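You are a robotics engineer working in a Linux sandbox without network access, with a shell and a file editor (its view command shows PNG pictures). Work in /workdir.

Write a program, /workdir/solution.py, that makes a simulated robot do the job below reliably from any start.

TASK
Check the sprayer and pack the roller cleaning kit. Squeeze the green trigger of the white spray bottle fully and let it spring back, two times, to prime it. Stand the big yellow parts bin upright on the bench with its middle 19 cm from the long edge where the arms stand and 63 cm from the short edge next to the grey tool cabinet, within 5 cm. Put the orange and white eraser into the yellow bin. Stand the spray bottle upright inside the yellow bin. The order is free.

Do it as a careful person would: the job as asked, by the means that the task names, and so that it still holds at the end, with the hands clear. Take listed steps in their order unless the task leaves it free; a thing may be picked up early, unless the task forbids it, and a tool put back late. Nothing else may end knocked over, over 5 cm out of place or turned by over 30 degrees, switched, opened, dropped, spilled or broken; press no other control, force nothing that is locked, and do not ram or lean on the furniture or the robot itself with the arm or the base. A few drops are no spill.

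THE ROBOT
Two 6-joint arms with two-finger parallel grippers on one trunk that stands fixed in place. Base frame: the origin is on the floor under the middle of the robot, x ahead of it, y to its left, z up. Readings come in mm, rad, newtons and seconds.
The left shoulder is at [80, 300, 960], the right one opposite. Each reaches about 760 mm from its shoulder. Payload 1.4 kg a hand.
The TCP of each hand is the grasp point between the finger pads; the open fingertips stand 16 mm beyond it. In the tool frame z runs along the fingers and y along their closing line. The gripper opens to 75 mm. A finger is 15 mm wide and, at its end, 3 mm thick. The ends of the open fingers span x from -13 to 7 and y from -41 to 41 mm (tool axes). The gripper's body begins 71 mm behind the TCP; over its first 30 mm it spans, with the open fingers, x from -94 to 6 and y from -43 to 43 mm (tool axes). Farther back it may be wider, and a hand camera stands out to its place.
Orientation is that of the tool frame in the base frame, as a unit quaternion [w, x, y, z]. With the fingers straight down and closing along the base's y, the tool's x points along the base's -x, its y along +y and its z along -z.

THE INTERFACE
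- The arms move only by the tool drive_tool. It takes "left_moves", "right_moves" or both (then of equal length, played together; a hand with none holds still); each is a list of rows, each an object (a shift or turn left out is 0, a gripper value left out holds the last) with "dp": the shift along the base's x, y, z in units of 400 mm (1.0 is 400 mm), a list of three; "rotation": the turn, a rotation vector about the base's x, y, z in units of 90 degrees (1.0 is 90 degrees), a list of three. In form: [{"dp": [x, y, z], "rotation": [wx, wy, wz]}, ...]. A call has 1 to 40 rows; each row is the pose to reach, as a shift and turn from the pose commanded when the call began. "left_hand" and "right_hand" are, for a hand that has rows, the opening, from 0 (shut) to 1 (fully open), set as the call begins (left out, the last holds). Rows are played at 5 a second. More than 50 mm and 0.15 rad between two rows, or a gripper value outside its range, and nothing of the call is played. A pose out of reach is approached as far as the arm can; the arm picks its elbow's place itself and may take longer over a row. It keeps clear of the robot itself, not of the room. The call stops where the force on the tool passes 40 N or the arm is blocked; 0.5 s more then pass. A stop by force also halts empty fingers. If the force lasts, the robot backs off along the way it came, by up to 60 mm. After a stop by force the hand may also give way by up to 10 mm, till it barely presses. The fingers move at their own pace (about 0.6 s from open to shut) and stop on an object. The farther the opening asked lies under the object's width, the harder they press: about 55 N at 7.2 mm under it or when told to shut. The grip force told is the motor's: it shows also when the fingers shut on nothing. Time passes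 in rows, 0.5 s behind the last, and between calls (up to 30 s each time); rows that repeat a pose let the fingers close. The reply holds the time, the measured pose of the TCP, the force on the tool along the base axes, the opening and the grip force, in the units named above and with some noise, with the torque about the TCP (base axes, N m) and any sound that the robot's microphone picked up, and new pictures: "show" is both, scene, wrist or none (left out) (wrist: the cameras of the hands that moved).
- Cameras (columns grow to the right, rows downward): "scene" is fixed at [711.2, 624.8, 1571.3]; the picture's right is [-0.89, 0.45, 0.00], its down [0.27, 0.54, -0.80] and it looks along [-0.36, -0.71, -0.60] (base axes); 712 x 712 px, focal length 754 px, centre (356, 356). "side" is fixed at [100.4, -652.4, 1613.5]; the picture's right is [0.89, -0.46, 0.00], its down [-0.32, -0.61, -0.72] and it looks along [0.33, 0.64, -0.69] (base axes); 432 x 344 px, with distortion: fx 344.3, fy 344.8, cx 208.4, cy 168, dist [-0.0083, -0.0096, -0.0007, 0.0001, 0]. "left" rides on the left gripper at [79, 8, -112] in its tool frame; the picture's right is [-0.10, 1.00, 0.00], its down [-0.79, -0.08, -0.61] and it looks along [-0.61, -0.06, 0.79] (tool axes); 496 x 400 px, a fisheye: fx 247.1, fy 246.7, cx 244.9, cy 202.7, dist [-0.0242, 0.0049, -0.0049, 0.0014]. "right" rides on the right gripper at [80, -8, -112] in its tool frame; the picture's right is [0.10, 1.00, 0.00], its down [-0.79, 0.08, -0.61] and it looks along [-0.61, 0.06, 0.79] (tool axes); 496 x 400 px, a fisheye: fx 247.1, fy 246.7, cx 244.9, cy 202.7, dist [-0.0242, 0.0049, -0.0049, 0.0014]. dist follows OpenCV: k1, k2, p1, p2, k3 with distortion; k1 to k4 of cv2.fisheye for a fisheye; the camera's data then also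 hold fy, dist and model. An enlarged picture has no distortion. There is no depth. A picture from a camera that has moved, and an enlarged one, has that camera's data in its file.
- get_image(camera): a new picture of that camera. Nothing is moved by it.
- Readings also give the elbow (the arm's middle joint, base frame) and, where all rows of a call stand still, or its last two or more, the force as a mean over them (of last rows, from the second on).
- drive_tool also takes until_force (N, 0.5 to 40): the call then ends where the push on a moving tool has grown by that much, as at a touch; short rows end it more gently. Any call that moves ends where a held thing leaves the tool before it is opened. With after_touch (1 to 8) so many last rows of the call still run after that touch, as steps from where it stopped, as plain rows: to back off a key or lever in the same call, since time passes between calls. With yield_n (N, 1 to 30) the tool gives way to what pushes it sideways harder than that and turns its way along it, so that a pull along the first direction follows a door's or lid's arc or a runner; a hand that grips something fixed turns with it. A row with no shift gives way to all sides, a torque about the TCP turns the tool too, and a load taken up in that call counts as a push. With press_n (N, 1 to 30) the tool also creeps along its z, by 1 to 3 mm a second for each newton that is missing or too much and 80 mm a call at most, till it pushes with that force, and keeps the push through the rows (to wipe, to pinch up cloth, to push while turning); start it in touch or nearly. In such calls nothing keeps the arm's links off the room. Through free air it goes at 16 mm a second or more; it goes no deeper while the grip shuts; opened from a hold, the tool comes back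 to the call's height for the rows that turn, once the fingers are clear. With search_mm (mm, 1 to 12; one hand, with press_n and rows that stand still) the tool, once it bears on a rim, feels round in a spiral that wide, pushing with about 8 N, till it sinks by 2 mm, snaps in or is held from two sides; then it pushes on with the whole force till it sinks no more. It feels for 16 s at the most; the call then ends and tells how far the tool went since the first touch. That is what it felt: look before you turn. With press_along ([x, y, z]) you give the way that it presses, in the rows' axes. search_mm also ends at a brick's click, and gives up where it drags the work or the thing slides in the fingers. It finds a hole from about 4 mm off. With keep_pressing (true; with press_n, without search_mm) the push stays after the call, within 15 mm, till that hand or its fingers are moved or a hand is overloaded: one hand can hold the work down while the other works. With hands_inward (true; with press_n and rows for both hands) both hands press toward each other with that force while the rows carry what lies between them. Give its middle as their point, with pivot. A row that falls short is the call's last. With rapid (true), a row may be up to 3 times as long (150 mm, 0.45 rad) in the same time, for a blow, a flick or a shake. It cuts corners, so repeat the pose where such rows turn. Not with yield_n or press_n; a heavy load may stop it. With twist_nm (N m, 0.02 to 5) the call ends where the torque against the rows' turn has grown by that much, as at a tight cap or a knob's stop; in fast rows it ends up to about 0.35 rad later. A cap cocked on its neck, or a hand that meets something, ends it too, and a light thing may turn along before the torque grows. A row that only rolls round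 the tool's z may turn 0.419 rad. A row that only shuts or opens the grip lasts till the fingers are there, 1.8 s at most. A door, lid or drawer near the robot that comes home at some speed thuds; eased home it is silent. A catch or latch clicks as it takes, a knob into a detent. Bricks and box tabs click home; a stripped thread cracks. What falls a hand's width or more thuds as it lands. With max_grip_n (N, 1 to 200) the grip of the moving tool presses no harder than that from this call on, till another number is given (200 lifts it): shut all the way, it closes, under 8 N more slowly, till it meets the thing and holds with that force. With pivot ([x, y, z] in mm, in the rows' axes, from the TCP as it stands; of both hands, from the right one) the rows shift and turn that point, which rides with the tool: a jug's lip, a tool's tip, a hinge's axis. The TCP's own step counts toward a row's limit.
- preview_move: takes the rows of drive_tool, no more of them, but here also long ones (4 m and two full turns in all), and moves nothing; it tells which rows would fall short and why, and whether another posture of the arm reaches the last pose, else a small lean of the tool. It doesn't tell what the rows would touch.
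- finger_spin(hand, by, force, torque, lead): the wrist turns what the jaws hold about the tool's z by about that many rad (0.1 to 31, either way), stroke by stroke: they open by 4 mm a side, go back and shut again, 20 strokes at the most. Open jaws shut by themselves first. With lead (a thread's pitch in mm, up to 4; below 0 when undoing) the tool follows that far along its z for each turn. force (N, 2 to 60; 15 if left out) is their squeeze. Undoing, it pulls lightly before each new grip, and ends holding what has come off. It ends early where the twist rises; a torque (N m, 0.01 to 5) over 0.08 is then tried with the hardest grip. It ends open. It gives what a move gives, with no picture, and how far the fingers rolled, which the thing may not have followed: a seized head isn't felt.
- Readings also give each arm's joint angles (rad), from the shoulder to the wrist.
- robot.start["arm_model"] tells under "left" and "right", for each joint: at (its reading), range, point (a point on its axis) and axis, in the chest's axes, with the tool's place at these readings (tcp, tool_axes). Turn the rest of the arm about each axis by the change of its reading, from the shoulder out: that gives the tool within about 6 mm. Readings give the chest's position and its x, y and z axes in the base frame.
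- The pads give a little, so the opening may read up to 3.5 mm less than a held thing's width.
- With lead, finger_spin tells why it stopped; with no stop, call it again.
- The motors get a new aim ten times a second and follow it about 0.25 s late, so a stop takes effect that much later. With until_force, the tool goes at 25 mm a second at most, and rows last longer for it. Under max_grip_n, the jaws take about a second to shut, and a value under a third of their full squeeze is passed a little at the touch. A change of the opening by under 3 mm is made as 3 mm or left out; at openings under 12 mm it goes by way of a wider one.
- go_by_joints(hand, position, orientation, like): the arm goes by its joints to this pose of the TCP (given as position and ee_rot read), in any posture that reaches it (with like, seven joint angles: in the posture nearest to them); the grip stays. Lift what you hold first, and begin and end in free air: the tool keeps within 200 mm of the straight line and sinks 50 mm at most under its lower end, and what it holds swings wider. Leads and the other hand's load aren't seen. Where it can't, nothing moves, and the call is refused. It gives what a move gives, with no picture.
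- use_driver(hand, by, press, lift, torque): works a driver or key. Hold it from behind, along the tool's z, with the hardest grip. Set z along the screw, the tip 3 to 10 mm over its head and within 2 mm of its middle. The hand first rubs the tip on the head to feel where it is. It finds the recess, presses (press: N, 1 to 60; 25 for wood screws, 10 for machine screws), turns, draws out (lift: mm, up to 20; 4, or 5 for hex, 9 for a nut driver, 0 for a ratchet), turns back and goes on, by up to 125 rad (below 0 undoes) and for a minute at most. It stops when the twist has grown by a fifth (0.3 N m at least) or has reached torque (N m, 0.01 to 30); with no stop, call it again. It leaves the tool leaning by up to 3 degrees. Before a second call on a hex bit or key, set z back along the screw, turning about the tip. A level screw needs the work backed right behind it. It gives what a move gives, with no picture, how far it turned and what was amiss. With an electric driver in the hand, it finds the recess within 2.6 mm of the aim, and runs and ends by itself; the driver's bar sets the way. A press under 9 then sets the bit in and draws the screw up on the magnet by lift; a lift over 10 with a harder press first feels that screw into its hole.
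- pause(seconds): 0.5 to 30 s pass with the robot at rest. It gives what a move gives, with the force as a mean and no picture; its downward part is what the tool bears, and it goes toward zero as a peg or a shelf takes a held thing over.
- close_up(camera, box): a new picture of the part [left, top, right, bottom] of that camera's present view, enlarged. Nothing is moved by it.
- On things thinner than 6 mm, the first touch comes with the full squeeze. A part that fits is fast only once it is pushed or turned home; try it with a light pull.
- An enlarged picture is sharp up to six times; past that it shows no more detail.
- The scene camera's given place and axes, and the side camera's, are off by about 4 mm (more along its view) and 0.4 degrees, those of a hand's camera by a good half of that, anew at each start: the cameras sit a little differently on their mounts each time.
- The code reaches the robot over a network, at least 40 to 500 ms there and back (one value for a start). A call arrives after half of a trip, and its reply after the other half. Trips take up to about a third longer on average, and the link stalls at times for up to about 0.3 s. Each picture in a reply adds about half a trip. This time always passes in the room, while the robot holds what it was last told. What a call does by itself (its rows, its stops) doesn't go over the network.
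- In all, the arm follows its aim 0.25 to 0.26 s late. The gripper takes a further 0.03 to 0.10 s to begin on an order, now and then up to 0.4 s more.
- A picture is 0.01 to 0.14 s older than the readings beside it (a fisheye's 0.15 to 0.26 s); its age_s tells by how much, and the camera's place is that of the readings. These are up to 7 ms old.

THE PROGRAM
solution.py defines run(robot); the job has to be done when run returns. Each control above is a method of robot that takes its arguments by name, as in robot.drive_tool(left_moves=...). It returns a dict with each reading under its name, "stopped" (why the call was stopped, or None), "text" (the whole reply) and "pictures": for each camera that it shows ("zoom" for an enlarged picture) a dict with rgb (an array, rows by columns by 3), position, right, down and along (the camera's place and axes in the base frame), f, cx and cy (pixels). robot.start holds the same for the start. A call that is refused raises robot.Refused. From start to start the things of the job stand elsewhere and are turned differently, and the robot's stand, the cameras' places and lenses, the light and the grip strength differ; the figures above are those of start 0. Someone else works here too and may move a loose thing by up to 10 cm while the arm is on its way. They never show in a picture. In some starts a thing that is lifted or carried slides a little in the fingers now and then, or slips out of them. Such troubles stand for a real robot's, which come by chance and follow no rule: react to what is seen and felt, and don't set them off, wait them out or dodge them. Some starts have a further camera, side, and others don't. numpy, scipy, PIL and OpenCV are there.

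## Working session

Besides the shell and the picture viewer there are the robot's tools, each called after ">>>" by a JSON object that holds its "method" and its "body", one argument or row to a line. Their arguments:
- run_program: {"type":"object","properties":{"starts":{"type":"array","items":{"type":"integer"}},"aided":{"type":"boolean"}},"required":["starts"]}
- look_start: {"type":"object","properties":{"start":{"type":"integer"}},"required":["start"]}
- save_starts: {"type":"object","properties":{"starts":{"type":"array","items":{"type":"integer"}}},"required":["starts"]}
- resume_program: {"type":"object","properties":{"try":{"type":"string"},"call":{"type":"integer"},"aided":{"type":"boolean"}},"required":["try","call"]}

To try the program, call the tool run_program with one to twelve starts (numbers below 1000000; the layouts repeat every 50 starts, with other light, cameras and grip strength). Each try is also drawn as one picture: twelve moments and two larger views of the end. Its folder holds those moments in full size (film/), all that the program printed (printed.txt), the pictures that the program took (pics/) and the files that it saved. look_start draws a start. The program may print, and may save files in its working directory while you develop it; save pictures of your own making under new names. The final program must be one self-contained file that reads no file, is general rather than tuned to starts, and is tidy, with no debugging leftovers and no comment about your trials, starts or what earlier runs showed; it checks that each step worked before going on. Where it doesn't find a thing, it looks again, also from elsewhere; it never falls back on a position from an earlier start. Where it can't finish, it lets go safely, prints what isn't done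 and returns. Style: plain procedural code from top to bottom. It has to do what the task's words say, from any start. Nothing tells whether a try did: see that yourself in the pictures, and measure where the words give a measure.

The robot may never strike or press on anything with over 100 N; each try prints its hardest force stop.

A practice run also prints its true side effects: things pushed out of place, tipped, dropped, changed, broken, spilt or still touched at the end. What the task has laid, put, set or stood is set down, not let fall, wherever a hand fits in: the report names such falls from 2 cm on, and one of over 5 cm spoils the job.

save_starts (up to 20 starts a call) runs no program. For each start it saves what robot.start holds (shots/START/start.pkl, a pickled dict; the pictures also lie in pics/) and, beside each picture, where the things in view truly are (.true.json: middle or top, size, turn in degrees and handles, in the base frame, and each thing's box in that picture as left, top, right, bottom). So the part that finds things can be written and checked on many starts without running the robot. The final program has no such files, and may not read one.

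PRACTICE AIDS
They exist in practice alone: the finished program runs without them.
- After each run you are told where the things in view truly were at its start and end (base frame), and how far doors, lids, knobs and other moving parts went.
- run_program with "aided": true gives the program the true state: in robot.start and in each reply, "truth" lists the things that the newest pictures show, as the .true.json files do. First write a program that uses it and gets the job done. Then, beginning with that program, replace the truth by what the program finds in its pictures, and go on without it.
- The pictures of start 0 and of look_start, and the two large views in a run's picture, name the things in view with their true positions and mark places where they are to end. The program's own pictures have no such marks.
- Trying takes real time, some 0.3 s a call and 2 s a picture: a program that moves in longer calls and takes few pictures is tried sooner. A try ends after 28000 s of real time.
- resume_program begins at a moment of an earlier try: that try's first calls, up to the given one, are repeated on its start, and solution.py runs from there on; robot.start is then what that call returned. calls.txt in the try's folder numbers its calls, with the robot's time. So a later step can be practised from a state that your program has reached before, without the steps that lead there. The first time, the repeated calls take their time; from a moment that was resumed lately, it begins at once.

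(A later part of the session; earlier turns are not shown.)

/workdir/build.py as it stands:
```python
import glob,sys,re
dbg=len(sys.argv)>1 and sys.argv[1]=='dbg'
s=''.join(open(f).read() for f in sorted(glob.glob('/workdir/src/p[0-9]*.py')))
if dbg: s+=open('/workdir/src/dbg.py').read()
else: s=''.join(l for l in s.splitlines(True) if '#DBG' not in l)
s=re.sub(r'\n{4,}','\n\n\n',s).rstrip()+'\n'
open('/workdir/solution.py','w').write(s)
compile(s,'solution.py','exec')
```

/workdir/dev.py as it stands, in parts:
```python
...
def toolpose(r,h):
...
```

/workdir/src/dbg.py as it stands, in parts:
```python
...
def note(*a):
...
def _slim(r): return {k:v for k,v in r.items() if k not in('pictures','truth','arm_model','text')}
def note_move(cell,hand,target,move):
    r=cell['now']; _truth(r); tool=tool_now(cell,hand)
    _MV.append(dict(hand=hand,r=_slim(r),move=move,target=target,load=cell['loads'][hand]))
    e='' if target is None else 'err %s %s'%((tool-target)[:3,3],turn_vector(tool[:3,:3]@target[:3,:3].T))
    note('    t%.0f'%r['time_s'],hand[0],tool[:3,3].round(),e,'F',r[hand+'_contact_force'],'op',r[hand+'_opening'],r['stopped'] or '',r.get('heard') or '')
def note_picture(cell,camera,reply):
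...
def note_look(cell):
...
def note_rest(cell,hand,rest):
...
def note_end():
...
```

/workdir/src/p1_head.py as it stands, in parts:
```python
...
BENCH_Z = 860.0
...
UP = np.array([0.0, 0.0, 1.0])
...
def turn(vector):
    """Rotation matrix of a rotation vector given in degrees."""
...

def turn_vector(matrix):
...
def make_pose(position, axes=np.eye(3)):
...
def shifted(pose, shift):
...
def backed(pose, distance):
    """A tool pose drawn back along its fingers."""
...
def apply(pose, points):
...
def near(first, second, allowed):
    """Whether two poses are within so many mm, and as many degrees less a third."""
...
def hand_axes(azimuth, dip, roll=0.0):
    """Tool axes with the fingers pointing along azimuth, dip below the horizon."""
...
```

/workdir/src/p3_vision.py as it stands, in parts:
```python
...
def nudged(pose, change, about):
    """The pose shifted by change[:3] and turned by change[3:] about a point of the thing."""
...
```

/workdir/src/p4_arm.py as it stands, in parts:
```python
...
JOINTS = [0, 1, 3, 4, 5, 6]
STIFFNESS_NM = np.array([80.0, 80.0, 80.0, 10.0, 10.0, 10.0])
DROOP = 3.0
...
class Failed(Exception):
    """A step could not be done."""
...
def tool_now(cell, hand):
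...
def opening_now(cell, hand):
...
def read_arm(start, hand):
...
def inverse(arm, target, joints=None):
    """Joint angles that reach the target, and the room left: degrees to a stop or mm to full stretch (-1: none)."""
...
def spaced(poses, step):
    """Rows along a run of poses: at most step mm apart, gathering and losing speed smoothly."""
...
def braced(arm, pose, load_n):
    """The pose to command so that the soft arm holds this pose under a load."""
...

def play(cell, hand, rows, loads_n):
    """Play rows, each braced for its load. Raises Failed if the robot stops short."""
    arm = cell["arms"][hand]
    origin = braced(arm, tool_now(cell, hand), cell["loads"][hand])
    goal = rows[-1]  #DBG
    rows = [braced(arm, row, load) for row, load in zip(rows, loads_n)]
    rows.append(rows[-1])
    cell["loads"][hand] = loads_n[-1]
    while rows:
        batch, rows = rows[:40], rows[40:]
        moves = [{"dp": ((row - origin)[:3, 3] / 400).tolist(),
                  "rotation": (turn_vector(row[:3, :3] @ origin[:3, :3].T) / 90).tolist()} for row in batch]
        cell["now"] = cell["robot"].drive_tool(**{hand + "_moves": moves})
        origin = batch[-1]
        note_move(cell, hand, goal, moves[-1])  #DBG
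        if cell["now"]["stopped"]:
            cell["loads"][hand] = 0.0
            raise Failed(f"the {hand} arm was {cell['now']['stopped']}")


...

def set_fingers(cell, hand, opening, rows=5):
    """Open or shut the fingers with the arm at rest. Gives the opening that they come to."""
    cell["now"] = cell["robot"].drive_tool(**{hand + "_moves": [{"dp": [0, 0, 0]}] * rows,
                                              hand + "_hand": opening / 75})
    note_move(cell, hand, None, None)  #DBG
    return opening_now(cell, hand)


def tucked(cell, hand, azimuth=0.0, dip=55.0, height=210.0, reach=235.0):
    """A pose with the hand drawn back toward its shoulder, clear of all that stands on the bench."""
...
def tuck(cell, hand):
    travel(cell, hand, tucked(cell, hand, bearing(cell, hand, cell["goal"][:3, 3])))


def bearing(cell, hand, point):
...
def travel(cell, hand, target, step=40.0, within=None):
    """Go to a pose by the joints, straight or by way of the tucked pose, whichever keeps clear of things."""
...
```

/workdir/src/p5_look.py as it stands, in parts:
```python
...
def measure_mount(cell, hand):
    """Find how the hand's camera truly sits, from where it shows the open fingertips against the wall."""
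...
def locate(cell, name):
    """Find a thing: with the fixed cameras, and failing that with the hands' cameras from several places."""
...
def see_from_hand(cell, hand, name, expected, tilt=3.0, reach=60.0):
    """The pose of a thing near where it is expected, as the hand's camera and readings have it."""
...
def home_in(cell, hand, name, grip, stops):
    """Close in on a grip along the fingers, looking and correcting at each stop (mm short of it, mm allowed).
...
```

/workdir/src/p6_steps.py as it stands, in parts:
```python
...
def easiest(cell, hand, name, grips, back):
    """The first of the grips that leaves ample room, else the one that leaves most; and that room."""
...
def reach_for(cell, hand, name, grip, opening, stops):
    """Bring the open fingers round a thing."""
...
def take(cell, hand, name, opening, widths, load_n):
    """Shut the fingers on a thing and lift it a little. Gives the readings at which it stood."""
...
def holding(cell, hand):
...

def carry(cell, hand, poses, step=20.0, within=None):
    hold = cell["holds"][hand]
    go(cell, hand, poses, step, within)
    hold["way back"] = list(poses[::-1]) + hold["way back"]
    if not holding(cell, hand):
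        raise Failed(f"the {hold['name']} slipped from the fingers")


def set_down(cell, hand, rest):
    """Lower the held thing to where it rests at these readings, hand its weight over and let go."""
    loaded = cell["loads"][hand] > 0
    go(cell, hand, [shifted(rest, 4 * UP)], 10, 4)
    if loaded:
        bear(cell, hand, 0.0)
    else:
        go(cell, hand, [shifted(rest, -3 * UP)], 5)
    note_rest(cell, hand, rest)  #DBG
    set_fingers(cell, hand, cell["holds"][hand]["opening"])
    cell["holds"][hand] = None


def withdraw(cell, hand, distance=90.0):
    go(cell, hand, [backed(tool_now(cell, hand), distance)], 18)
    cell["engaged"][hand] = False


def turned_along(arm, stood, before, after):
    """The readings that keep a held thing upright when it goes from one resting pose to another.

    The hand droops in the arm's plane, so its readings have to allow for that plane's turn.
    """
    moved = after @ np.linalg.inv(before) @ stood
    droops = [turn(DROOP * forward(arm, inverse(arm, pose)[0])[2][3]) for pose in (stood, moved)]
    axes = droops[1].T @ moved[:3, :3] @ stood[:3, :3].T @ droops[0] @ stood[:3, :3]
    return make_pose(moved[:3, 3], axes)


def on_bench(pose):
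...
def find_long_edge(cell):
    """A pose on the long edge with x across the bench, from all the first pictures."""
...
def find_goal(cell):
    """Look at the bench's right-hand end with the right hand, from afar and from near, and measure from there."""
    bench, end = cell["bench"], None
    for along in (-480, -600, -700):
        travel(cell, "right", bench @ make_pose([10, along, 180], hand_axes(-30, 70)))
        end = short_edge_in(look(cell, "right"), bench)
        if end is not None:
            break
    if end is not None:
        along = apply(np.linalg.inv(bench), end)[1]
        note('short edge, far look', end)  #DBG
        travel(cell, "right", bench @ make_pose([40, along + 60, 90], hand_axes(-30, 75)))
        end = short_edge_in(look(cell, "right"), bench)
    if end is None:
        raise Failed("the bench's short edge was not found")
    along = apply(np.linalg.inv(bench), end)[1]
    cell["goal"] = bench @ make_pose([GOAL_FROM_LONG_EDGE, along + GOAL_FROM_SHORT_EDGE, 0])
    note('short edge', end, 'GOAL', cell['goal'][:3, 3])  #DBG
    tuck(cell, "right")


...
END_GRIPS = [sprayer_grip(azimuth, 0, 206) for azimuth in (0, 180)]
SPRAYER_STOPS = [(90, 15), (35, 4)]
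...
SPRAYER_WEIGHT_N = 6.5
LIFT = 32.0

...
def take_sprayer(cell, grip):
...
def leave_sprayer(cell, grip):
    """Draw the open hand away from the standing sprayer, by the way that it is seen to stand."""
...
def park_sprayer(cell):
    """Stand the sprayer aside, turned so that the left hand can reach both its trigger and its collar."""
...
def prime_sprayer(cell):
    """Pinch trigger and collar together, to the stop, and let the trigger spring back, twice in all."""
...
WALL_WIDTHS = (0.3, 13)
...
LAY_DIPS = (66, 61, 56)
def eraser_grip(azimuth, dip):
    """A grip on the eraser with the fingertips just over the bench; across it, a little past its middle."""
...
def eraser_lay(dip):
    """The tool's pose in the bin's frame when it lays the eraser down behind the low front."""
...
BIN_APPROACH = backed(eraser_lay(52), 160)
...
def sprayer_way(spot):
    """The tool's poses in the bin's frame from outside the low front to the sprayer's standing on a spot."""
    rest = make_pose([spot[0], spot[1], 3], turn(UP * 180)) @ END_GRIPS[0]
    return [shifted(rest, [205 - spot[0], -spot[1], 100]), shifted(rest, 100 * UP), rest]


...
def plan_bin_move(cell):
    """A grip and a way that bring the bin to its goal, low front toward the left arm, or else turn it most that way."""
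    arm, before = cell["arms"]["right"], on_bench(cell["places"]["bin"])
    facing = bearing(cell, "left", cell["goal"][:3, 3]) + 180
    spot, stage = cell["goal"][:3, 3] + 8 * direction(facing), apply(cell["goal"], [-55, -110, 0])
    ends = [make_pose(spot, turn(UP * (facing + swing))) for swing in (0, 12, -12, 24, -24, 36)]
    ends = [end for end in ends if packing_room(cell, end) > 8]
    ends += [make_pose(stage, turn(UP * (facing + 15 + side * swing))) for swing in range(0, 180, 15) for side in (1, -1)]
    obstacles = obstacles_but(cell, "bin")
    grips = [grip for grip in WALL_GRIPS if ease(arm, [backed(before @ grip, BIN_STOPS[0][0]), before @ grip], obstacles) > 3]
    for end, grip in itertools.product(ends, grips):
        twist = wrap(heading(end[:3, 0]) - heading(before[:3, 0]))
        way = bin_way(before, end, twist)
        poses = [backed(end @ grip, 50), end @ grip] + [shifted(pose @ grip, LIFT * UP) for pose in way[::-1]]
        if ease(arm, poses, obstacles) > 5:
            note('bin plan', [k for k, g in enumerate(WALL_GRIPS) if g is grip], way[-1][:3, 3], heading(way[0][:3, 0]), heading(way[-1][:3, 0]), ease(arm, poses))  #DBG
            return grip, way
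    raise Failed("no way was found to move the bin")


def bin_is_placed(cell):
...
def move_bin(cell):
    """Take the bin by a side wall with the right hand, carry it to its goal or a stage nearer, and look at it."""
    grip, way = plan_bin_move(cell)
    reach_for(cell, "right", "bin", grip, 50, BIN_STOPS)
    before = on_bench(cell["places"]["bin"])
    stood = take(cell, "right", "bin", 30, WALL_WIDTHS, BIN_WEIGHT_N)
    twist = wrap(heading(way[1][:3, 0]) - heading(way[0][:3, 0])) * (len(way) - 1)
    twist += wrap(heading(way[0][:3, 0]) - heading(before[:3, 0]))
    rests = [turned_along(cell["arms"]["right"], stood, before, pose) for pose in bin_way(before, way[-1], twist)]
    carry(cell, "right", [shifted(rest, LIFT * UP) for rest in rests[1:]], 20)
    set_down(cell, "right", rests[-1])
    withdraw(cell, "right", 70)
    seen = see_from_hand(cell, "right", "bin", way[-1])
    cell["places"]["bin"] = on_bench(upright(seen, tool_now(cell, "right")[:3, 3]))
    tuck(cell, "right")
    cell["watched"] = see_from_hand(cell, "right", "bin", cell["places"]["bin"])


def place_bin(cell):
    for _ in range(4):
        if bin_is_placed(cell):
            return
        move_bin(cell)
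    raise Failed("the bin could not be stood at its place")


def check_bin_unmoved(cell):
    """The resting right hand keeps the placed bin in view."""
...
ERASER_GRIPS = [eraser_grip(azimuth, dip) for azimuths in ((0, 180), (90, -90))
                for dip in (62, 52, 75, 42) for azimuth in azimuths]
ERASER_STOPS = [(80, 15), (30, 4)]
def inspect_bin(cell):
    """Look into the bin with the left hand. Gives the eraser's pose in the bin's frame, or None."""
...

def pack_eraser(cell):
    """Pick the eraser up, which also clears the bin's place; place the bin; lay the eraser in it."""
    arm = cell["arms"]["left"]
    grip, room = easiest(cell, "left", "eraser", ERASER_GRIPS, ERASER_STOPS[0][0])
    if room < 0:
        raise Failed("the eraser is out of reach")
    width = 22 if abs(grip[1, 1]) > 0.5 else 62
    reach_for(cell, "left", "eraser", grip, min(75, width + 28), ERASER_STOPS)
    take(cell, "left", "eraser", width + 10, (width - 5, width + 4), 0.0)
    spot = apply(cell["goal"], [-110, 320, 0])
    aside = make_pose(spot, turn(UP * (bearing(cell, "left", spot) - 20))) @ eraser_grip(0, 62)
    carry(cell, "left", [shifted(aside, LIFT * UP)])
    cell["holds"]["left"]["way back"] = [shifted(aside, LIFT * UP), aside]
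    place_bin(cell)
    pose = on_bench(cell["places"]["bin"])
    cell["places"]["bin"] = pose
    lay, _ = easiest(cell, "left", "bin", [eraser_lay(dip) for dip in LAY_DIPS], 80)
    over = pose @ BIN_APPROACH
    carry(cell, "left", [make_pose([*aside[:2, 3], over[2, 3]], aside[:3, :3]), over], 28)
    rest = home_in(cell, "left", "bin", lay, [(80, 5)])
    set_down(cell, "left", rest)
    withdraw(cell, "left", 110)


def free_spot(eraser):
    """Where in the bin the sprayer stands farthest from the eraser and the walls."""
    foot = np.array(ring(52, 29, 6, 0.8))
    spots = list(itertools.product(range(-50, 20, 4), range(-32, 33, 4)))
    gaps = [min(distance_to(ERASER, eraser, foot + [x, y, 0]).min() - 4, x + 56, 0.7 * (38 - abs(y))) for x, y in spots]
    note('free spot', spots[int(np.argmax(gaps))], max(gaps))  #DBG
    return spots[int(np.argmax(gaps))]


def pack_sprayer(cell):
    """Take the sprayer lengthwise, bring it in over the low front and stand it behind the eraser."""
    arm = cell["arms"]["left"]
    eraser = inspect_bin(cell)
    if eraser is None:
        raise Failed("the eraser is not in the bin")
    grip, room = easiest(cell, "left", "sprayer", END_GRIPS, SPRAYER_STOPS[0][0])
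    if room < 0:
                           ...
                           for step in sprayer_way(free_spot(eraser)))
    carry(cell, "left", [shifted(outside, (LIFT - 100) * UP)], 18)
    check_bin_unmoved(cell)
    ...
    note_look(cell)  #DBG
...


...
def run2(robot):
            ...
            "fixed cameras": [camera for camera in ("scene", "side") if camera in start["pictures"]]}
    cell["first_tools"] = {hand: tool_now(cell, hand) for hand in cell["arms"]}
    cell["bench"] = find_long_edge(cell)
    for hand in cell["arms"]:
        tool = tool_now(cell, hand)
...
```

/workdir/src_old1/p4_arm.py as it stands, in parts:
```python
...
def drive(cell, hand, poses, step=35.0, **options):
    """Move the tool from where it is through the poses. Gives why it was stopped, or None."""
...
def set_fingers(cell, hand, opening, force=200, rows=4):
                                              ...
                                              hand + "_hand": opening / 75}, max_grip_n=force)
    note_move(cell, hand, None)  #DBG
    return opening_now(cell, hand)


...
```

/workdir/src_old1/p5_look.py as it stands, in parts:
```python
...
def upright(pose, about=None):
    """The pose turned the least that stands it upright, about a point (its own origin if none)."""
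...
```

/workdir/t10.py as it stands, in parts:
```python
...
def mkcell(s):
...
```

View /workdir/runs/008_start0/film.png

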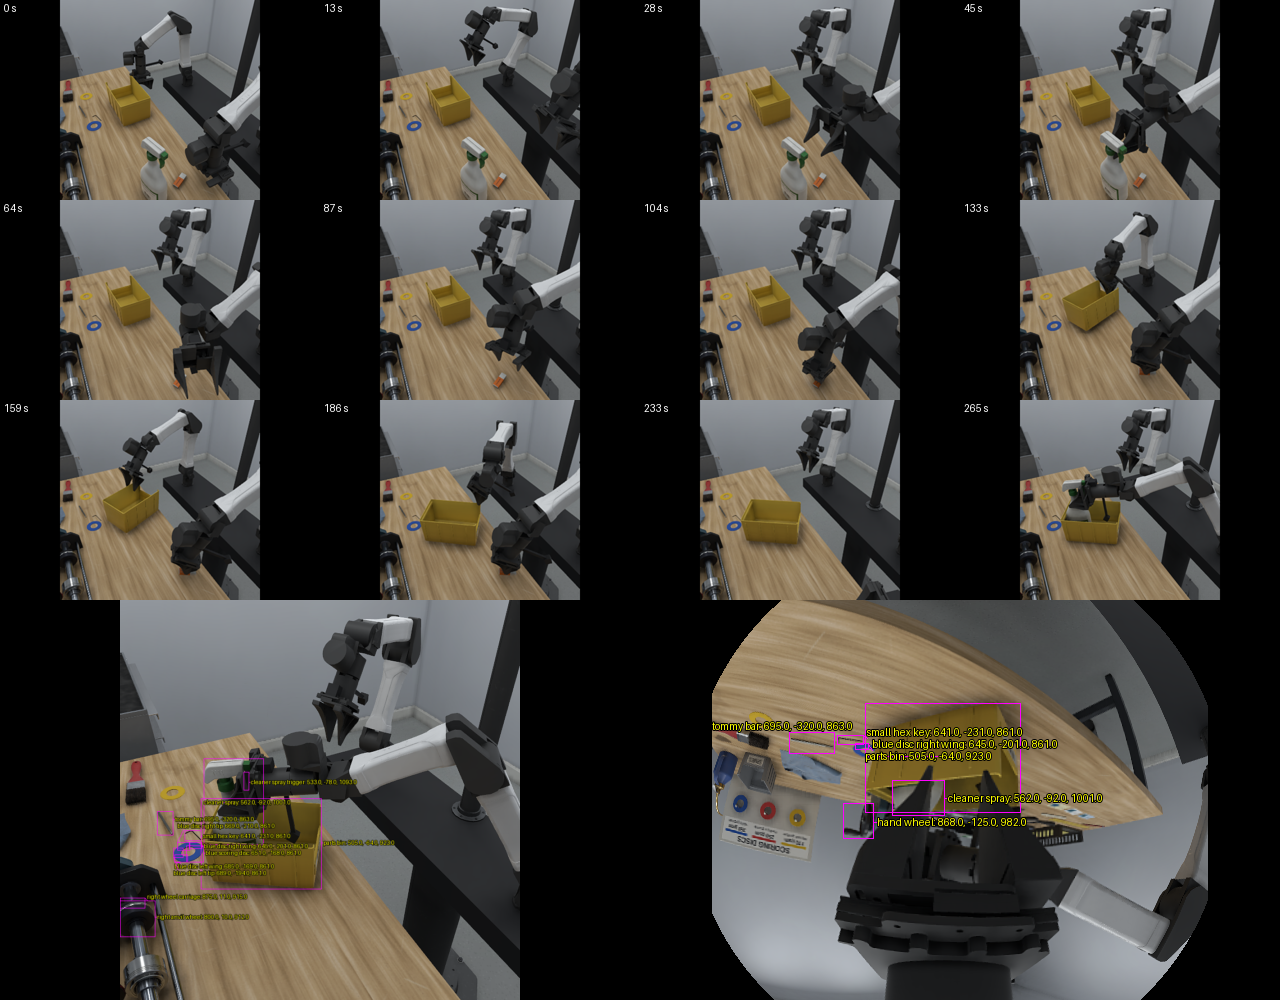

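```bash
cd /workdir && cat > t14.py <<'E'
from t10 import *
import sys
run=sys.argv[1]; s=int(run.split('start')[1].strip('/'))%50
cell=mkcell(s if s<20 else 0); M=pickle.load(open(run+'/moves.pkl','rb'))
cmd={h:toolpose(cell['robot'].start,h) for h in('left','right')}
for m in M:
    h=m['hand']; arm=cell['arms'][h]
    if m['move']:
        cmd[h]=make_pose(cmd[h][:3,3]+np.array(m['move']['dp'])*400,turn(np.array(m['move']['rotation'])*90)@cmd[h][:3,:3])
    T=toolpose(m['r'],h); q=inverse(arm,T)[0]; qc,sl=inverse(arm,cmd[h],q)
    if h==sys.argv[2]:
        print('t%3.0f'%m['r']['time_s'],T[:3,3].round(),'L%.1f'%m['load'],'op%2.0f'%m['r'][h+'_opening'],'off',(cmd[h]-T)[:3,3].round(),'dq',np.degrees(qc-q),'F',m['r'][h+'_contact_force'], '' if sl>0 else 'OUT')
E
python3 t14.py runs/008_start0 left
```

```text
t  3 [ 294.  299. 1070.] L0.0 op75 off [1. 1. 0.] dq [-0.1 -0.2  0.1 -0.3  0.  -0.1] F [0.4, 1.6, 1.7] 
t  9 [ 295.  300. 1070.] L0.0 op75 off [0. 1. 0.] dq [-0.8 -0.4  0.7 -1.1 -0.8 -0.1] F [0.3, 0.1, 2.3] 
t 13 [ 296.  301. 1069.] L0.0 op75 off [-0. -0.  1.] dq [-0.3  0.2 -0.5  0.5 -0.4 -0.1] F [-0.3, 1.0, -4.5] 
t 28 [ 460.  239. 1064.] L0.0 op75 off [ 0. -1. -4.] dq [ 0.3  0.7  0.3 -0.9  0.5 -0.1] F [0.7, 0.1, 2.7] 
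t 30 [ 460.  239. 1064.] L0.0 op52 off [-0. -1. -3.] dq [ 0.2  0.3  0.3 -0.3  0.2 -0.1] F [1.1, 0.4, 0.9] 
t 32 [ 456.  232. 1070.] L0.0 op52 off [-1. -2.  3.] dq [ 0.5 -0.3 -0.2  0.2  0.6  0.4] F [1.8, -0.6, -0.2] 
t 34 [ 504.  243. 1078.] L0.0 op52 off [ 3. -0.  1.] dq [-0.2  0.6 -0.4 -0.4 -0.2  0.4] F [-4.4, 0.1, 0.4] 
t 35 [ 508.  245. 1075.] L0.0 op52 off [ 3. -1.  2.] dq [-0.2  0.4 -0.3 -0.8 -0.4  0.5] F [-3.5, 0.1, -1.2] 
t 37 [ 542.  256. 1075.] L0.0 op52 off [ 4. -0.  3.] dq [-0.3  0.5 -0.8 -0.2 -0.5  0.5] F [-4.1, 1.1, -0.5] 
t 39 [ 543.  257. 1076.] L0.0 op33 off [ 3. -1.  2.] dq [-0.1  0.4 -0.7 -0.  -0.3  0.4] F [-3.2, 0.4, -0.7] 
t 42 [ 544.  256. 1079.] L6.5 op33 off [ 3. -1. 64.] dq [-0.2 -1.5 -2.4 -8.4 -0.3  0.5] F [-2.7, 0.3, -6.1] 
t 43 [ 545.  256. 1082.] L6.5 op33 off [-1.  1. 90.] dq [-0.2 -3.5 -3.6 -8.7 -0.3  0.1] F [1.1, 0.4, -11.7] 
t 45 [ 544.  257. 1105.] L6.5 op33 off [-6.  2. 94.] dq [-0.  -3.4 -3.5 -9.8  0.1  0.1] F [0.3, -0.3, -11.5] 
t 49 [ 525.  483. 1126.] L6.5 op33 off [-2.  2. 56.] dq [-0.3 -1.8 -3.2 -6.9 -0.2 -0.2] F [-5.6, -0.3, -10.4] 
t 52 [ 529.  484. 1086.] L6.5 op33 off [ 1.  2. 49.] dq [-0.3 -2.1 -1.7 -7.3 -0.3  0.1] F [-1.3, -1.0, -6.5] 
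t 53 [ 528.  484. 1080.] L6.5 op33 off [ 1.  1. 49.] dq [-0.2 -2.1 -1.6 -7.6 -0.1  0.3] F [1.4, 0.3, -6.7] 
t 56 [ 527.  484. 1073.] L0.0 op33 off [ 1.  1. 10.] dq [-0.1 -0.4 -0.3 -1.9 -0.1 -0.3] F [-0.4, -0.2, -0.7] 
t 57 [ 526.  484. 1073.] L0.0 op52 off [ 2.  1. 10.] dq [-0.2 -0.5 -0.3 -1.6 -0.5  0.1] F [0.9, 0.2, -0.7] 
t 60 [ 498.  402. 1079.] L0.0 op52 off [-3. -1.  4.] dq [ 0.3 -0.7  0.3 -0.2  0.6  0. ] F [4.7, -1.3, -0.4] 
t 62 [ 478.  403. 1062.] L0.0 op52 off [-1.  1.  2.] dq [-0.1 -0.4  0.2 -0.3  0.  -0. ] F [1.7, 0.0, -0.7] 
t 64 [ 478.  403. 1062.] L0.0 op75 off [-1.  1.  2.] dq [-0.1 -0.3  0.2 -0.6  0.  -0.5] F [4.2, -0.3, -0.5] 
t 66 [ 498.  450. 1073.] L0.0 op75 off [ 3.  2. -1.] dq [-0.3  0.5 -0.3 -0.  -0.6  0.3] F [-3.5, -0.7, -0.3] 
t 67 [ 502.  450. 1069.] L0.0 op75 off [2. 2. 0.] dq [-0.4  0.2 -0.6  0.8 -0.6  0.8] F [-2.8, -0.1, 0.0] 
t 69 [ 512.  485. 1071.] L0.0 op75 off [ 3.  2. -1.] dq [-0.3  0.8 -1.   0.4 -0.1  0.1] F [-4.0, -1.1, -1.0] 
t 71 [ 514.  484. 1071.] L0.0 op52 off [1. 3. 0.] dq [-0.3  0.4 -0.6  0.2 -0.2 -0.3] F [-4.9, -1.4, -0.2] 
t 74 [ 513.  485. 1071.] L0.0 op75 off [2. 2. 0.] dq [-0.3  0.4 -0.6  0.4 -0.5  0.1] F [-5.3, -0.1, 0.0] 
t 77 [ 514.  485. 1070.] L0.0 op52 off [1. 2. 1.] dq [-0.2  0.3 -0.6  0.3 -0.1 -0.6] F [-1.6, -0.4, 0.4] 
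t 80 [ 513.  486. 1070.] L0.0 op75 off [2. 1. 1.] dq [-0.1  0.3 -0.6  0.2 -0.4 -0.3] F [-2.1, -0.5, -0.9] 
t 83 [ 490.  401. 1068.] L0.0 op75 off [-2. -2.  4.] dq [ 0.4 -0.6  0.4 -1.   0.2 -0.9] F [4.2, -0.5, -0.1] 
t 87 [411. 245. 949.] L0.0 op75 off [ 1. -2.  5.] dq [-0.1 -0.5 -0.3  0.1 -0.8  0.2] F [1.4, 0.2, -0.1] 
t 89 [411. 244. 949.] L0.0 op50 off [ 1. -1.  4.] dq [-0.1 -0.5 -0.2  0.  -0.4  0.2] F [1.2, -0.6, -1.3] 
t 91 [424. 238. 959.] L0.0 op50 off [ 3. -1. -1.] dq [-0.3  0.5 -0.3 -0.4 -0.5  0.2] F [-3.7, 0.7, -0.4] 
t 93 [446. 250. 918.] L0.0 op50 off [-0. -1. -5.] dq [-0.1  0.8 -0.  -0.1 -0.4 -0.1] F [-1.4, -0.5, 0.7] 
t 94 [445. 250. 914.] L0.0 op50 off [-2. -1. -4.] dq [ 0.1  0.5  0.2  0.  -0.2 -0.2] F [1.2, -0.6, 1.7] 
t 95 [438. 249. 906.] L0.0 op50 off [ 0. -1.  2.] dq [ 0.2 -0.3  0.  -0.2  0.1 -0.3] F [3.5, 0.7, 0.6] 
t 96 [438. 248. 908.] L0.0 op50 off [ 3. -0.  6.] dq [ 0.1 -0.9  0.1 -0.6  0.2 -0.3] F [1.1, 0.2, -1.3] 
t 97 [442. 248. 915.] L0.0 op50 off [2. 0. 3.] dq [ 0.  -0.5  0.1 -0.4  0.2 -0.1] F [2.4, -0.7, -0.4] 
t 99 [456. 252. 896.] L0.0 op50 off [-1.  2. -6.] dq [-0.2  0.7  0.4 -0.4 -0.  -0.3] F [-0.5, -1.0, 1.8] 
t100 [452. 254. 884.] L0.0 op50 off [-0.  1. -4.] dq [-0.2  0.6  0.1 -0.2 -0.  -0.3] F [-2.7, 0.3, 0.2] 
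t101 [451. 254. 884.] L0.0 op50 off [ 2.  1. -1.] dq [-0.2  0.4 -0.2 -0.3 -0.3 -0.3] F [-4.8, 0.5, -0.5] 
t102 [452. 254. 885.] L0.0 op50 off [2. 0. 0.] dq [-0.2  0.2 -0.3 -0.2 -0.2  0. ] F [-0.8, 1.4, -0.9] 
t104 [453. 254. 885.] L0.0 op21 off [ 2.  0. -0.] dq [-0.2  0.2 -0.2 -0.3 -0.4 -0.1] F [-4.3, -0.4, -0.6] 
t106 [451. 255. 910.] L0.0 op21 off [ 3. -1.  7.] dq [-0.1 -0.5 -0.9  0.4 -0.4 -0.1] F [-0.3, -1.0, -1.3] 
t110 [420. 250. 915.] L0.0 op21 off [-0.  1.  3.] dq [-0.3 -0.6  0.1  0.1 -0.3 -0.3] F [1.4, -0.9, -1.7] 
t193 [ 373.   35. 1007.] L0.0 op21 off [ 3. -3.  3.] dq [ 0.1  0.5 -0.9 -0.2  0.1  0.1] F [-1.6, 1.9, -0.2] 
t196 [424. -23. 971.] L0.0 op21 off [ 1. -1. -2.] dq [-0.1  0.6 -0.6  0.2 -0.2  0.2] F [-4.7, 4.8, -2.2] 
t197 [424. -21. 968.] L0.0 op21 off [-1. -0. -4.] dq [-0.1  0.6 -0.1  0.3 -0.4  0.2] F [1.2, -2.1, 1.5] 
t198 [421. -20. 959.] L0.0 op21 off [-1. -1. -1.] dq [-0.   0.1  0.1 -0.2 -0.6  0. ] F [-0.6, 0.4, -0.7] 
t201 [445. -39. 895.] L0.0 op21 off [ 3. -1. -3.] dq [-0.2  0.7 -0.4 -0.5 -0.4 -0.3] F [-3.3, 2.7, -0.3] 
t202 [448. -40. 895.] L0.0 op21 off [ 3.  0. -4.] dq [-0.3  1.  -0.9  0.1 -0.2 -0.4] F [0.7, -1.5, 1.2] 
t204 [451. -41. 894.] L0.0 op21 off [  1.   2. -12.] dq [-0.2  1.4 -0.  -0.1 -0.1 -0.1] F [-4.0, 4.1, 1.7] 
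t206 [451. -41. 893.] L0.0 op32 off [  0.   2. -10.] dq [-0.2  1.4 -0.5  0.4 -0.1 -0.1] F [-0.6, 1.6, 1.4] 
t208 [410.  -9. 973.] L0.0 op32 off [-0. -0.  7.] dq [ 0.  -0.3 -0.9  0.8  0.1  0.3] F [2.6, -1.7, 0.4] 
t212 [ 426.  -26. 1057.] L0.0 op32 off [-0.  2.  5.] dq [-0.1 -0.7  0.3 -0.2  0.  -0.4] F [2.5, -3.1, 1.6] 
t220 [ 435.  515. 1074.] L0.0 op32 off [ 0.  0. -4.] dq [-0.1  0.7  0.  -0.4 -0.6  0.2] F [1.2, -0.5, 1.4] 
t222 [ 435.  515. 1073.] L0.0 op68 off [ 0.  0. -3.] dq [-0.   0.4  0.  -0.1 -0.2  0.2] F [-0.3, -0.1, 1.7] 
t224 [ 486.  496. 1080.] L0.0 op68 off [ 4.  1. -1.] dq [ 0.4  0.6 -0.7  0.7  0.5 -0.8] F [-3.6, -2.8, -0.4] 
t226 [ 524.  485. 1080.] L0.0 op68 off [ 3.  1. -1.] dq [ 0.1  0.8 -0.9  0.2 -0.  -0.2] F [-2.7, -1.0, -0.4] 
t228 [ 524.  485. 1079.] L0.0 op33 off [ 3.  1. -0.] dq [ 0.1  0.6 -0.7  0.1  0.  -0.3] F [-3.4, -2.5, -0.6] 
t231 [ 524.  485. 1082.] L6.5 op33 off [ 4.  2. 48.] dq [ 0.2 -1.3 -2.4 -6.2 -0.  -0.4] F [-2.8, -1.7, -6.1] 
t233 [ 526.  488. 1088.] L6.5 op33 off [ 1. -2. 72.] dq [ 0.2 -3.3 -3.1 -7.2 -0.3  0.2] F [0.1, -0.3, -10.9] 
t234 [ 525.  487. 1106.] L6.5 op33 off [-2. -5. 78.] dq [ 0.2 -3.5 -3.4 -7.8 -0.4  0.1] F [-0.1, 0.2, -9.3] 
t241 [ 325.   33. 1122.] L6.5 op33 off [ 1.  2. 83.] dq [ -0.2  -1.3  -3.7 -10.6   0.1  -0.5] F [-1.3, 4.5, -10.5] 
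t244 [ 331.   36. 1185.] L6.5 op33 off [-4.  9. 81.] dq [-0.6 -1.8 -3.7 -9.5 -0.4  0.4] F [-1.7, 0.8, -11.1] 
t249 [ 544.  -79. 1186.] L6.5 op32 off [ -8.   9. 100.] dq [-0.2 -2.2 -4.  -9.9 -0.2  0.2] F [-6.7, 3.7, -11.7] 
t252 [ 547.  -82. 1103.] L6.5 op32 off [-2.  3. 83.] dq [ -0.2  -2.1  -1.8 -10.7  -0.4  -0.2] F [-0.3, -1.5, -3.7] 
t254 [ 546.  -83. 1103.] L6.5 op32 off [-1.  3. 66.] dq [-0.2 -1.6 -1.3 -9.2 -0.5 -0.5] F [1.4, -0.4, -1.8] 
t255 [ 546.  -83. 1102.] L6.5 op32 off [ 1.  2. 50.] dq [-0.2 -1.  -1.1 -7.1 -0.3 -0.7] F [-0.5, -0.2, -4.1] 
t257 [ 546.  -83. 1101.] L6.5 op32 off [ 3.  0. 35.] dq [-0.1 -0.4 -1.3 -4.8 -0.  -0.8] F [-2.1, 1.4, -1.2] 
t259 [ 546.  -84. 1100.] L6.5 op32 off [ 5.  0. 21.] dq [-0.2  0.2 -1.6 -2.4  0.2 -1. ] F [-4.5, 4.4, -2.0] 
t260 [ 547.  -85. 1100.] L6.5 op32 off [5. 1. 8.] dq [-0.2  0.6 -1.1 -1.   0.5 -1.2] F [-5.2, 3.4, -1.6] 
t263 [ 556.  -93. 1097.] L0.0 op32 off [  1.   5. -76.] dq [-0.2  3.9  0.9  6.7  0.5 -1.1] F [-7.2, 5.4, 4.6] 
t265 [ 558.  -93. 1054.] L0.0 op68 off [ -0.   5. -34.] dq [-0.2  1.5  0.6  3.   0.5 -0.3] F [-1.4, 0.2, 2.5] 
```

```bash
cd /workdir && python3 - <<'E'
s=open('src/p4_arm.py').read()
a=s.index('def play('); b=s.index('def set_fingers')
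s=s[:a]+'''def drive(cell, hand, commands):
    """Play a run of commanded poses. Raises Failed if the robot stops short."""
    commands = commands + commands[-1:]
    while commands:
        batch, commands, origin = commands[:40], commands[40:], cell["commands"][hand]
        moves = [{"dp": ((row - origin)[:3, 3] / 400).tolist(),
                  "rotation": (turn_vector(row[:3, :3] @ origin[:3, :3].T) / 90).tolist()} for row in batch]
        cell["now"] = cell["robot"].drive_tool(**{hand + "_moves": moves})
        cell["commands"][hand] = batch[-1]
        note_move(cell, hand, moves[-1])  #DBG
        if cell["now"]["stopped"]:
            cell["commands"][hand] = tool_now(cell, hand)
            raise Failed(f"the {hand} arm was {cell['now']['stopped']}")


def follow(cell, hand, poses, step, keep_lead):
    """Move the tool through the poses. The command's lead over the tool is kept, or fades on the way."""
    rows = [braced(cell["arms"][hand], row, cell["loads"][hand])
            for row in [tool_now(cell, hand)] + spaced([tool_now(cell, hand)] + list(poses), step)]
    command = cell["commands"][hand]
    lead = np.r_[(command - rows[0])[:3, 3], turn_vector(command[:3, :3] @ rows[0][:3, :3].T)]
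    parts = np.ones(len(rows)) if keep_lead else np.linspace(1, 0, len(rows))
    cell["target"] = poses[-1]  #DBG
    drive(cell, hand, [nudged(row, part * lead, np.zeros(3)) for row, part in zip(rows, parts)][1:])


def go(cell, hand, poses, step=35.0, within=None):
    """Move the tool through the poses; with within, correct until the readings are that near to the last."""
    follow(cell, hand, poses, step, near(tool_now(cell, hand), poses[-1], 15))
    for _ in range(5 if within else 0):
        if not near(tool_now(cell, hand), poses[-1], within):
            follow(cell, hand, poses[-1:], step, True)


def bear(cell, hand, load_n):
    """Take up a load without moving; with none, hand all over to what is below and press on nothing."""
    cell["loads"][hand] = load_n
    cell["target"] = tool_now(cell, hand)  #DBG
    drive(cell, hand, spaced([cell["commands"][hand], braced(cell["arms"][hand], tool_now(cell, hand), load_n)], 10))


'''+s[b:]
s=s.replace("note_move(cell, hand, None, None)","note_move(cell, hand, None)")
s=s.replace("[80.0, 80.0, 80.0, 10.0, 10.0, 10.0]","[65.0, 65.0, 60.0, 9.0, 9.0, 9.0]")
open('src/p4_arm.py','w').write(s)

s=open('src/dbg.py').read()
s=s.replace("def note_move(cell,hand,target,move):\n","def note_move(cell,hand,move):\n    target=cell.pop('target',None)\n")
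s=s.replace("'F',r[hand+'_contact_force']","'lead',(cell['commands'][hand]-tool)[:3,3].round(),'F',np.round(r[hand+'_contact_force'])")
open('src/dbg.py','w').write(s)

s=open('src/p6_steps.py').read()
a=s.index('def set_down('); b=s.index('def turned_along')
s=s[:a]+'''def set_down(cell, hand, rest):
    """Lower the held thing past where it should rest at these readings, hand its weight over and let go."""
    past = 6 + 2 * cell["loads"][hand]
    go(cell, hand, [shifted(rest, (past + 4) * UP)], 12, 5)
    follow(cell, hand, [shifted(rest, -past * UP)], 7, False)
    bear(cell, hand, 0.0)
    note_rest(cell, hand, rest)  #DBG
    let_go(cell, hand)


def let_go(cell, hand):
    bear(cell, hand, 0.0)
    set_fingers(cell, hand, cell["holds"][hand]["opening"])
    cell["holds"][hand] = None


def withdraw(cell, hand, distance=90.0):
    go(cell, hand, [backed(tool_now(cell, hand), distance)], 18)
    cell["engaged"][hand] = False


'''+s[b:]
s=s.replace("make_pose([40, along + 60, 90], hand_axes(-30, 75))","make_pose([20, along + 70, 90], hand_axes(-30, 62))")
s=s.replace("""    return [shifted(rest, [205 - spot[0], -spot[1], 100]), shifted(rest, 100 * UP), rest]""","""    return [shifted(rest, [205 - spot[0], -spot[1], OVER_FRONT]), shifted(rest, OVER_FRONT * UP), rest]""")
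s=s.replace("(LIFT - 100) * UP","(LIFT - OVER_FRONT) * UP")
s=s.replace("LIFT = 32.0","LIFT = 38.0\nOVER_FRONT = 110.0")
s=s.replace('''stood = take(cell, "right", "bin", 30, WALL_WIDTHS''','''stood = take(cell, "right", "bin", 40, WALL_WIDTHS''')
s=s.replace('withdraw(cell, "right", 70)','withdraw(cell, "right", 85)')
s=s.replace("backed(end @ grip, 50)","backed(end @ grip, 70)")
s=s.replace('''    cell["first_tools"] = {hand: tool_now(cell, hand) for hand in cell["arms"]}
''','''    cell["first_tools"] = {hand: tool_now(cell, hand) for hand in cell["arms"]}
    cell["commands"] = dict(cell["first_tools"])
''')
open('src/p6_steps.py','w').write(s)
E
python3 build.py dbg; python3 t10.py
```

```text
 0 edge  2.8 -0.4 spr 33 work -17 eraser 42 #1 | 7 g18 -88>-159 | 9 g3 -159>153 pack 45 lay [29, 41, 46] 0.5s
 1 edge  7.6 -0.6 spr 47 work -8 eraser 46 #1 | 5 g7 -180>144 pack 32 lay [9, 31, 46] 0.2s
 2 edge  7.9  0.5 spr 42 work -7 eraser 42 #0 | 21 g17 92>141 pack 17 lay [-1, 3, 24] 0.2s
 3 edge  3.5 -0.2 spr 46 work -1 eraser 48 #1 | 5 g7 -179>144 pack 32 lay [9, 32, 46] 0.2s
 4 edge -1.1  0.3 spr 25 work -1 eraser 44 #0 | 8 g2 1>81 | 22 g15 81>141 pack 32 lay [31, 42, 46] 0.7s
 5 edge  1.3 -0.4 spr 32 work -1 eraser 41 #1 | 11 g17 91>144 pack 32 lay [9, 32, 46] 0.2s
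 6 edge -2.7 -0.1 spr 18 work -6 eraser 39 #0 | 13 g2 -1>69 | 11 g17 69>144 pack 32 lay [9, 32, 46] 0.7s
 7 edge  3.3 -0.6 spr 30 work -17 eraser 46 #0 | 5 g7 -180>144 pack 32 lay [9, 32, 46] 0.2s
 8 edge  2.9  0.4 spr 32 work -8 eraser 31 #1 | 5 g7 -179>144 pack 32 lay [9, 32, 46] 0.2s
 9 edge -0.4 -0.4 spr 32 work -50 eraser 42 #0 | 10 g7 -180>141 pack 17 lay [-1, 3, 24] 0.2s
10 edge  5.4 -0.4 spr 13 work 1 eraser 42 #1 | 9 g18 -89>-156 | 5 g7 -156>144 pack 32 lay [9, 32, 46] 0.4s
11 edge  0.6  0.0 spr 48 work -50 eraser 26 #0 | 9 g18 -91>-156 | 5 g7 -156>144 pack 32 lay [9, 32, 46] 0.4s
12 edge  0.9  0.1 spr 11 work -35 eraser 41 #0 | 5 g7 -180>144 pack 32 lay [9, 32, 46] 0.2s
13 edge  0.3 -0.1 spr 30 work -2 eraser 33 #1 | 12 g2 0>66 | 21 g17 66>141 pack 17 lay [-1, 3, 24] 0.7s
14 edge -3.8  0.6 spr 25 work -62 eraser 35 #0 | 5 g7 -180>144 pack 32 lay [9, 32, 46] 0.2s
15 edge  3.2  0.5 spr 16 work -28 eraser 46 #1 | 16 g19 -180>141 pack 32 lay [31, 42, 46] 0.2s
16 edge -4.8 -0.3 spr 43 work -57 eraser 37 #0 | 9 g3 -179>153 pack 45 lay [29, 41, 46] 0.2s
17 edge -1.0 -0.2 spr 17 work -21 eraser 44 #0 | 16 g19 89>148 pack 32 lay [29, 41, 46] 0.2s
18 edge  6.9 -0.4 spr 19 work -19 eraser 46 #0 | 7 g18 -93>-152 | 6 g11 -152>148 pack 32 lay [29, 41, 46] 0.5s
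19 edge  0.8  0.5 spr 23 work -14 eraser 39 #1 | 5 g18 -90>-155 | 17 g7 -155>157 pack 46 lay [34, 44, 46] 0.5s
```

```bash
cd /workdir && ls runs/008_start0/film runs/008_start0 | head -30; cat mont.py
```

```text
runs/008_start0:
calls.txt
dbg.txt
film
film.png
log.pkl
moves.pkl
pics
printed.txt
solution.py

runs/008_start0/film:
00_0s.png
01_13s.png
02_28s.png
03_45s.png
04_64s.png
05_87s.png
06_104s.png
07_133s.png
08_159s.png
09_186s.png
10_233s.png
11_265s.png
import sys,cv2,numpy as np
def mont(files,out,cols,scale=1.0):
    ims=[cv2.imread(f) for f in files]
    ims=[i for i in ims if i is not None]
    h=max(i.shape[0] for i in ims); w=max(i.shape[1] for i in ims)
    rows=(len(ims)+cols-1)//cols
    M=np.zeros((rows*h,cols*w,3),np.uint8)
    for k,i in enumerate(ims):
        M[k//cols*h:k//cols*h+i.shape[0],k%cols*w:k%cols*w+i.shape[1]]=i
    if scale!=1: M=cv2.resize(M,None,fx=scale,fy=scale,interpolation=cv2.INTER_AREA if scale<1 else cv2.INTER_CUBIC)
    cv2.imwrite(out,M)
if __name__=='__main__':
    mont(sys.argv[4:],sys.argv[1],int(sys.argv[2]),float(sys.argv[3]))
```

```bash
cd /workdir && python3 - <<'E'
s=open('src/p6_steps.py').read()
a=s.index('def pack_eraser('); b=s.index('def free_spot')
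s=s[:a]+'''def take_eraser(cell):
    """Pick the eraser up and hold it aside, which also clears the bin's place."""
    grip, room = easiest(cell, "left", "eraser", ERASER_GRIPS, ERASER_STOPS[0][0])
    if room < 0:
        raise Failed("the eraser is out of reach")
    widths = (8, 26) if abs(grip[1, 1]) > 0.5 else (57, 66)
    reach_for(cell, "left", "eraser", grip, min(75, widths[1] + 24), ERASER_STOPS)
    take(cell, "left", "eraser", widths[1] + 6, widths, 0.0)
    spot = apply(cell["goal"], [-110, 320, 0])
    aside = make_pose(spot, turn(UP * (bearing(cell, "left", spot) - 20))) @ eraser_grip(0, 62)
    carry(cell, "left", [shifted(aside, LIFT * UP)])
    cell["holds"]["left"]["way back"] = [shifted(aside, LIFT * UP), aside]


def lay_eraser(cell):
    """Bring the held eraser over the bin's low front and lay it down just behind it."""
    check_bin_unmoved(cell)
    lay, _ = easiest(cell, "left", "bin", [eraser_lay(dip) for dip in LAY_DIPS], 80)
    tool, over = tool_now(cell, "left"), cell["places"]["bin"] @ BIN_APPROACH
    carry(cell, "left", [shifted(tool, UP * (over - tool)[2, 3]), over], 28)
    rest = home_in(cell, "left", "bin", lay, [(80, 5)])
    check_hold(cell, "left")
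    set_down(cell, "left", rest)
    withdraw(cell, "left", 110)


'''+s[b:]
a=s.index('def pack_sprayer(')
s=s[:a]+'''def pack_sprayer(cell, eraser):
    """Take the sprayer lengthwise, bring it in over the low front and stand it behind the eraser."""
    arm, spot = cell["arms"]["left"], free_spot(eraser)
    if easiest(cell, "left", "sprayer", END_GRIPS, SPRAYER_STOPS[0][0])[1] < 3:
        park_sprayer(cell)
    grip, _ = easiest(cell, "left", "sprayer", END_GRIPS, SPRAYER_STOPS[0][0])
    stood = take_sprayer(cell, grip)
    before = on_bench(cell["places"]["sprayer"])
    outside, over, rest = (turned_along(arm, stood, before, cell["places"]["bin"] @ step @ np.linalg.inv(grip))
                           for step in sprayer_way(spot))
    carry(cell, "left", [shifted(outside, (LIFT - OVER_FRONT) * UP)], 18)
    check_bin_unmoved(cell)
    carry(cell, "left", [outside], 14, 6)
    note_look(cell)  #DBG
    carry(cell, "left", [over], 14, 8)
    note_look(cell)  #DBG
    set_down(cell, "left", rest)
    leave_sprayer(cell, grip)
    tuck(cell, "left")


# ---------------------------------------------------------------- the job

SQUEEZES = 2
TRIES = 8


def is_in_bin(cell, name):
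    inside = np.linalg.inv(cell["places"]["bin"]) @ cell["places"][name]
    return abs(inside[0, 3]) < 105 and abs(inside[1, 3]) < 65


def get_ready(cell):
    """Draw both hands back from the bench and see how the left hand's camera sits."""
    for hand in cell["arms"]:
        tool = tool_now(cell, hand)
        go(cell, hand, [make_pose([tool[0, 3] - 35, tool[1, 3], max(tool[2, 3], BENCH_Z + 150)], tool[:3, :3]),
                        tucked(cell, hand)])
    go(cell, "left", [tucked(cell, "left", 0, -10)])
    measure_mount(cell, "left")
    go(cell, "left", [tucked(cell, "left")])


def work(cell):
    """Do what is still to be done, going by where the things are found to be now."""
    for name in ("bin", "sprayer"):
        locate(cell, name)
    if cell["goal"] is None:
        find_goal(cell)
    if not holding(cell, "left") and not cell["eraser packed"]:
        locate(cell, "eraser")
        if cell["squeezes"] < SQUEEZES:
            prime_sprayer(cell)
        take_eraser(cell)
    place_bin(cell)
    if holding(cell, "left"):
        lay_eraser(cell)
    if not is_in_bin(cell, "sprayer"):
        eraser = inspect_bin(cell)
        cell["eraser packed"] = eraser is not None
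        if eraser is None:
            raise Failed("the eraser is not in the bin")
        if not bin_is_placed(cell):
            raise Failed("the bin has left its place")
        pack_sprayer(cell, eraser)
    check_bin_unmoved(cell)
    if not is_in_bin(cell, "sprayer"):
        raise Failed("the sprayer does not stand in the bin")
    note_look(cell)  #DBG


def free_hand(cell, hand, keep):
    """Go back the way that the hand came, set down what it holds unless that is to be kept, and draw back."""
    hold = cell["holds"][hand]
    if hold is not None and opening_now(cell, hand) > WALL_WIDTHS[0]:
        *way, rest = hold["way back"]
        if way:
            go(cell, hand, way, 18)
        hold["way back"] = way[-1:] + [rest]
        if hold["name"] == keep and holding(cell, hand):
            return
        set_down(cell, hand, rest)
    elif hold is not None:
        let_go(cell, hand)
    if cell["engaged"][hand]:
        withdraw(cell, hand)
    tuck(cell, hand)


def run(robot):
    start, hands = robot.start, ("left", "right")
    cell = {"robot": robot, "now": start, "places": {}, "goal": None, "squeezes": 0, "eraser packed": False,
            "arms": {hand: read_arm(start, hand) for hand in hands},
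            "mounts": {hand: np.zeros(3) for hand in hands}, "loads": dict.fromkeys(hands, 0.0),
            "holds": dict.fromkeys(hands), "engaged": dict.fromkeys(hands, False),
            "fixed cameras": [camera for camera in ("scene", "side") if camera in start["pictures"]]}
    cell["first_tools"] = {hand: tool_now(cell, hand) for hand in hands}
    cell["commands"] = dict(cell["first_tools"])
    note_begin()  #DBG
    get_ready(cell)
    for tries_left in reversed(range(TRIES)):
        try:
            work(cell)
            print("Done: the sprayer is primed and stands, with the eraser, in the bin at its place.")
            return
        except (Failed, robot.Refused) as trouble:
            print(f"Trouble: {trouble}.")
            note('TROUBLE', trouble)  #DBG
        for hand in hands:
            try:
                free_hand(cell, hand, "eraser" if tries_left else None)
            except (Failed, robot.Refused) as trouble:
                print(f"Trouble in drawing back: {trouble}.")
                note('TROUBLE in drawing back', trouble)  #DBG
    print("Not done.")
'''
s=s.replace('''def carry(cell, hand, poses, step=20.0, within=None):
    hold = cell["holds"][hand]
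    go(cell, hand, poses, step, within)
    hold["way back"] = list(poses[::-1]) + hold["way back"]
    if not holding(cell, hand):
        raise Failed(f"the {hold['name']} slipped from the fingers")
''','''def check_hold(cell, hand):
    if not holding(cell, hand):
        raise Failed(f"the {cell['holds'][hand]['name']} slipped in the fingers")


def carry(cell, hand, poses, step=20.0, within=None):
    go(cell, hand, poses, step, within)
    cell["holds"][hand]["way back"][:0] = poses[::-1]
    check_hold(cell, hand)
''')
s=s.replace('''    bench, end = cell["bench"], None
''','''    bench = cell["bench"] = find_long_edge(cell)
''')
s=s.replace('''    cell["places"]["bin"] = on_bench(upright(seen, tool_now(cell, "right")[:3, 3]))
    tuck(cell, "right")
    cell["watched"] = see_from_hand(cell, "right", "bin", cell["places"]["bin"])
''','''    cell["places"]["bin"] = on_bench(upright(seen, tool_now(cell, "right")[:3, 3]))
    tuck(cell, "right")
''')
s=s.replace('''        if bin_is_placed(cell):
            return
        move_bin(cell)
''','''        if bin_is_placed(cell):
            cell["watched"] = see_from_hand(cell, "right", "bin", cell["places"]["bin"])
            return
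        move_bin(cell)
''')
open('src/p6_steps.py','w').write(s)
s=open('src/p4_arm.py').read()
s=s.replace('''    travel(cell, hand, tucked(cell, hand, bearing(cell, hand, cell["goal"][:3, 3])))''','''    azimuth = 0.0 if cell["goal"] is None else bearing(cell, hand, cell["goal"][:3, 3])
    travel(cell, hand, tucked(cell, hand, azimuth))''')
open('src/p4_arm.py','w').write(s)
s=open('src/dbg.py').read()
s+='''def note_begin(): pass
_run=run
def run(robot):
    try: _run(robot)
    finally: note_end()
'''
open('src/dbg.py','w').write(s)
E
grep -n "def find_long_edge" -A8 src/p6_steps.py; grep -n "def view_of" -A8 src/p5_look.py
```

```text
93:def find_long_edge(cell):
94-    """A pose on the long edge with x across the bench, from all the first pictures."""
95-    points = []
96-    for camera, picture in cell["robot"].start["pictures"].items():
97-        view = view_of(cell, camera, picture)
98-        line = long_edge_in(view)
99-        if line is not None:
100-            places = [view["tool"][:3, 3]] if camera in cell["arms"] else [line[0] + 200 * side * line[1] for side in (-1, 1)]
101-            points += [line[0] + line[1] * ((place - line[0]) @ line[1]) for place in places]
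4:def view_of(cell, camera, picture):
5-    if camera not in cell["arms"]:
6-        return make_view(picture)
7-    tool = tool_now(cell, camera)
8-    view = make_view(picture, tool, opening_now(cell, camera))
9-    view["position"] += tool[:3, :3] @ cell["mounts"][camera]
10-    return view
11-
12-
```

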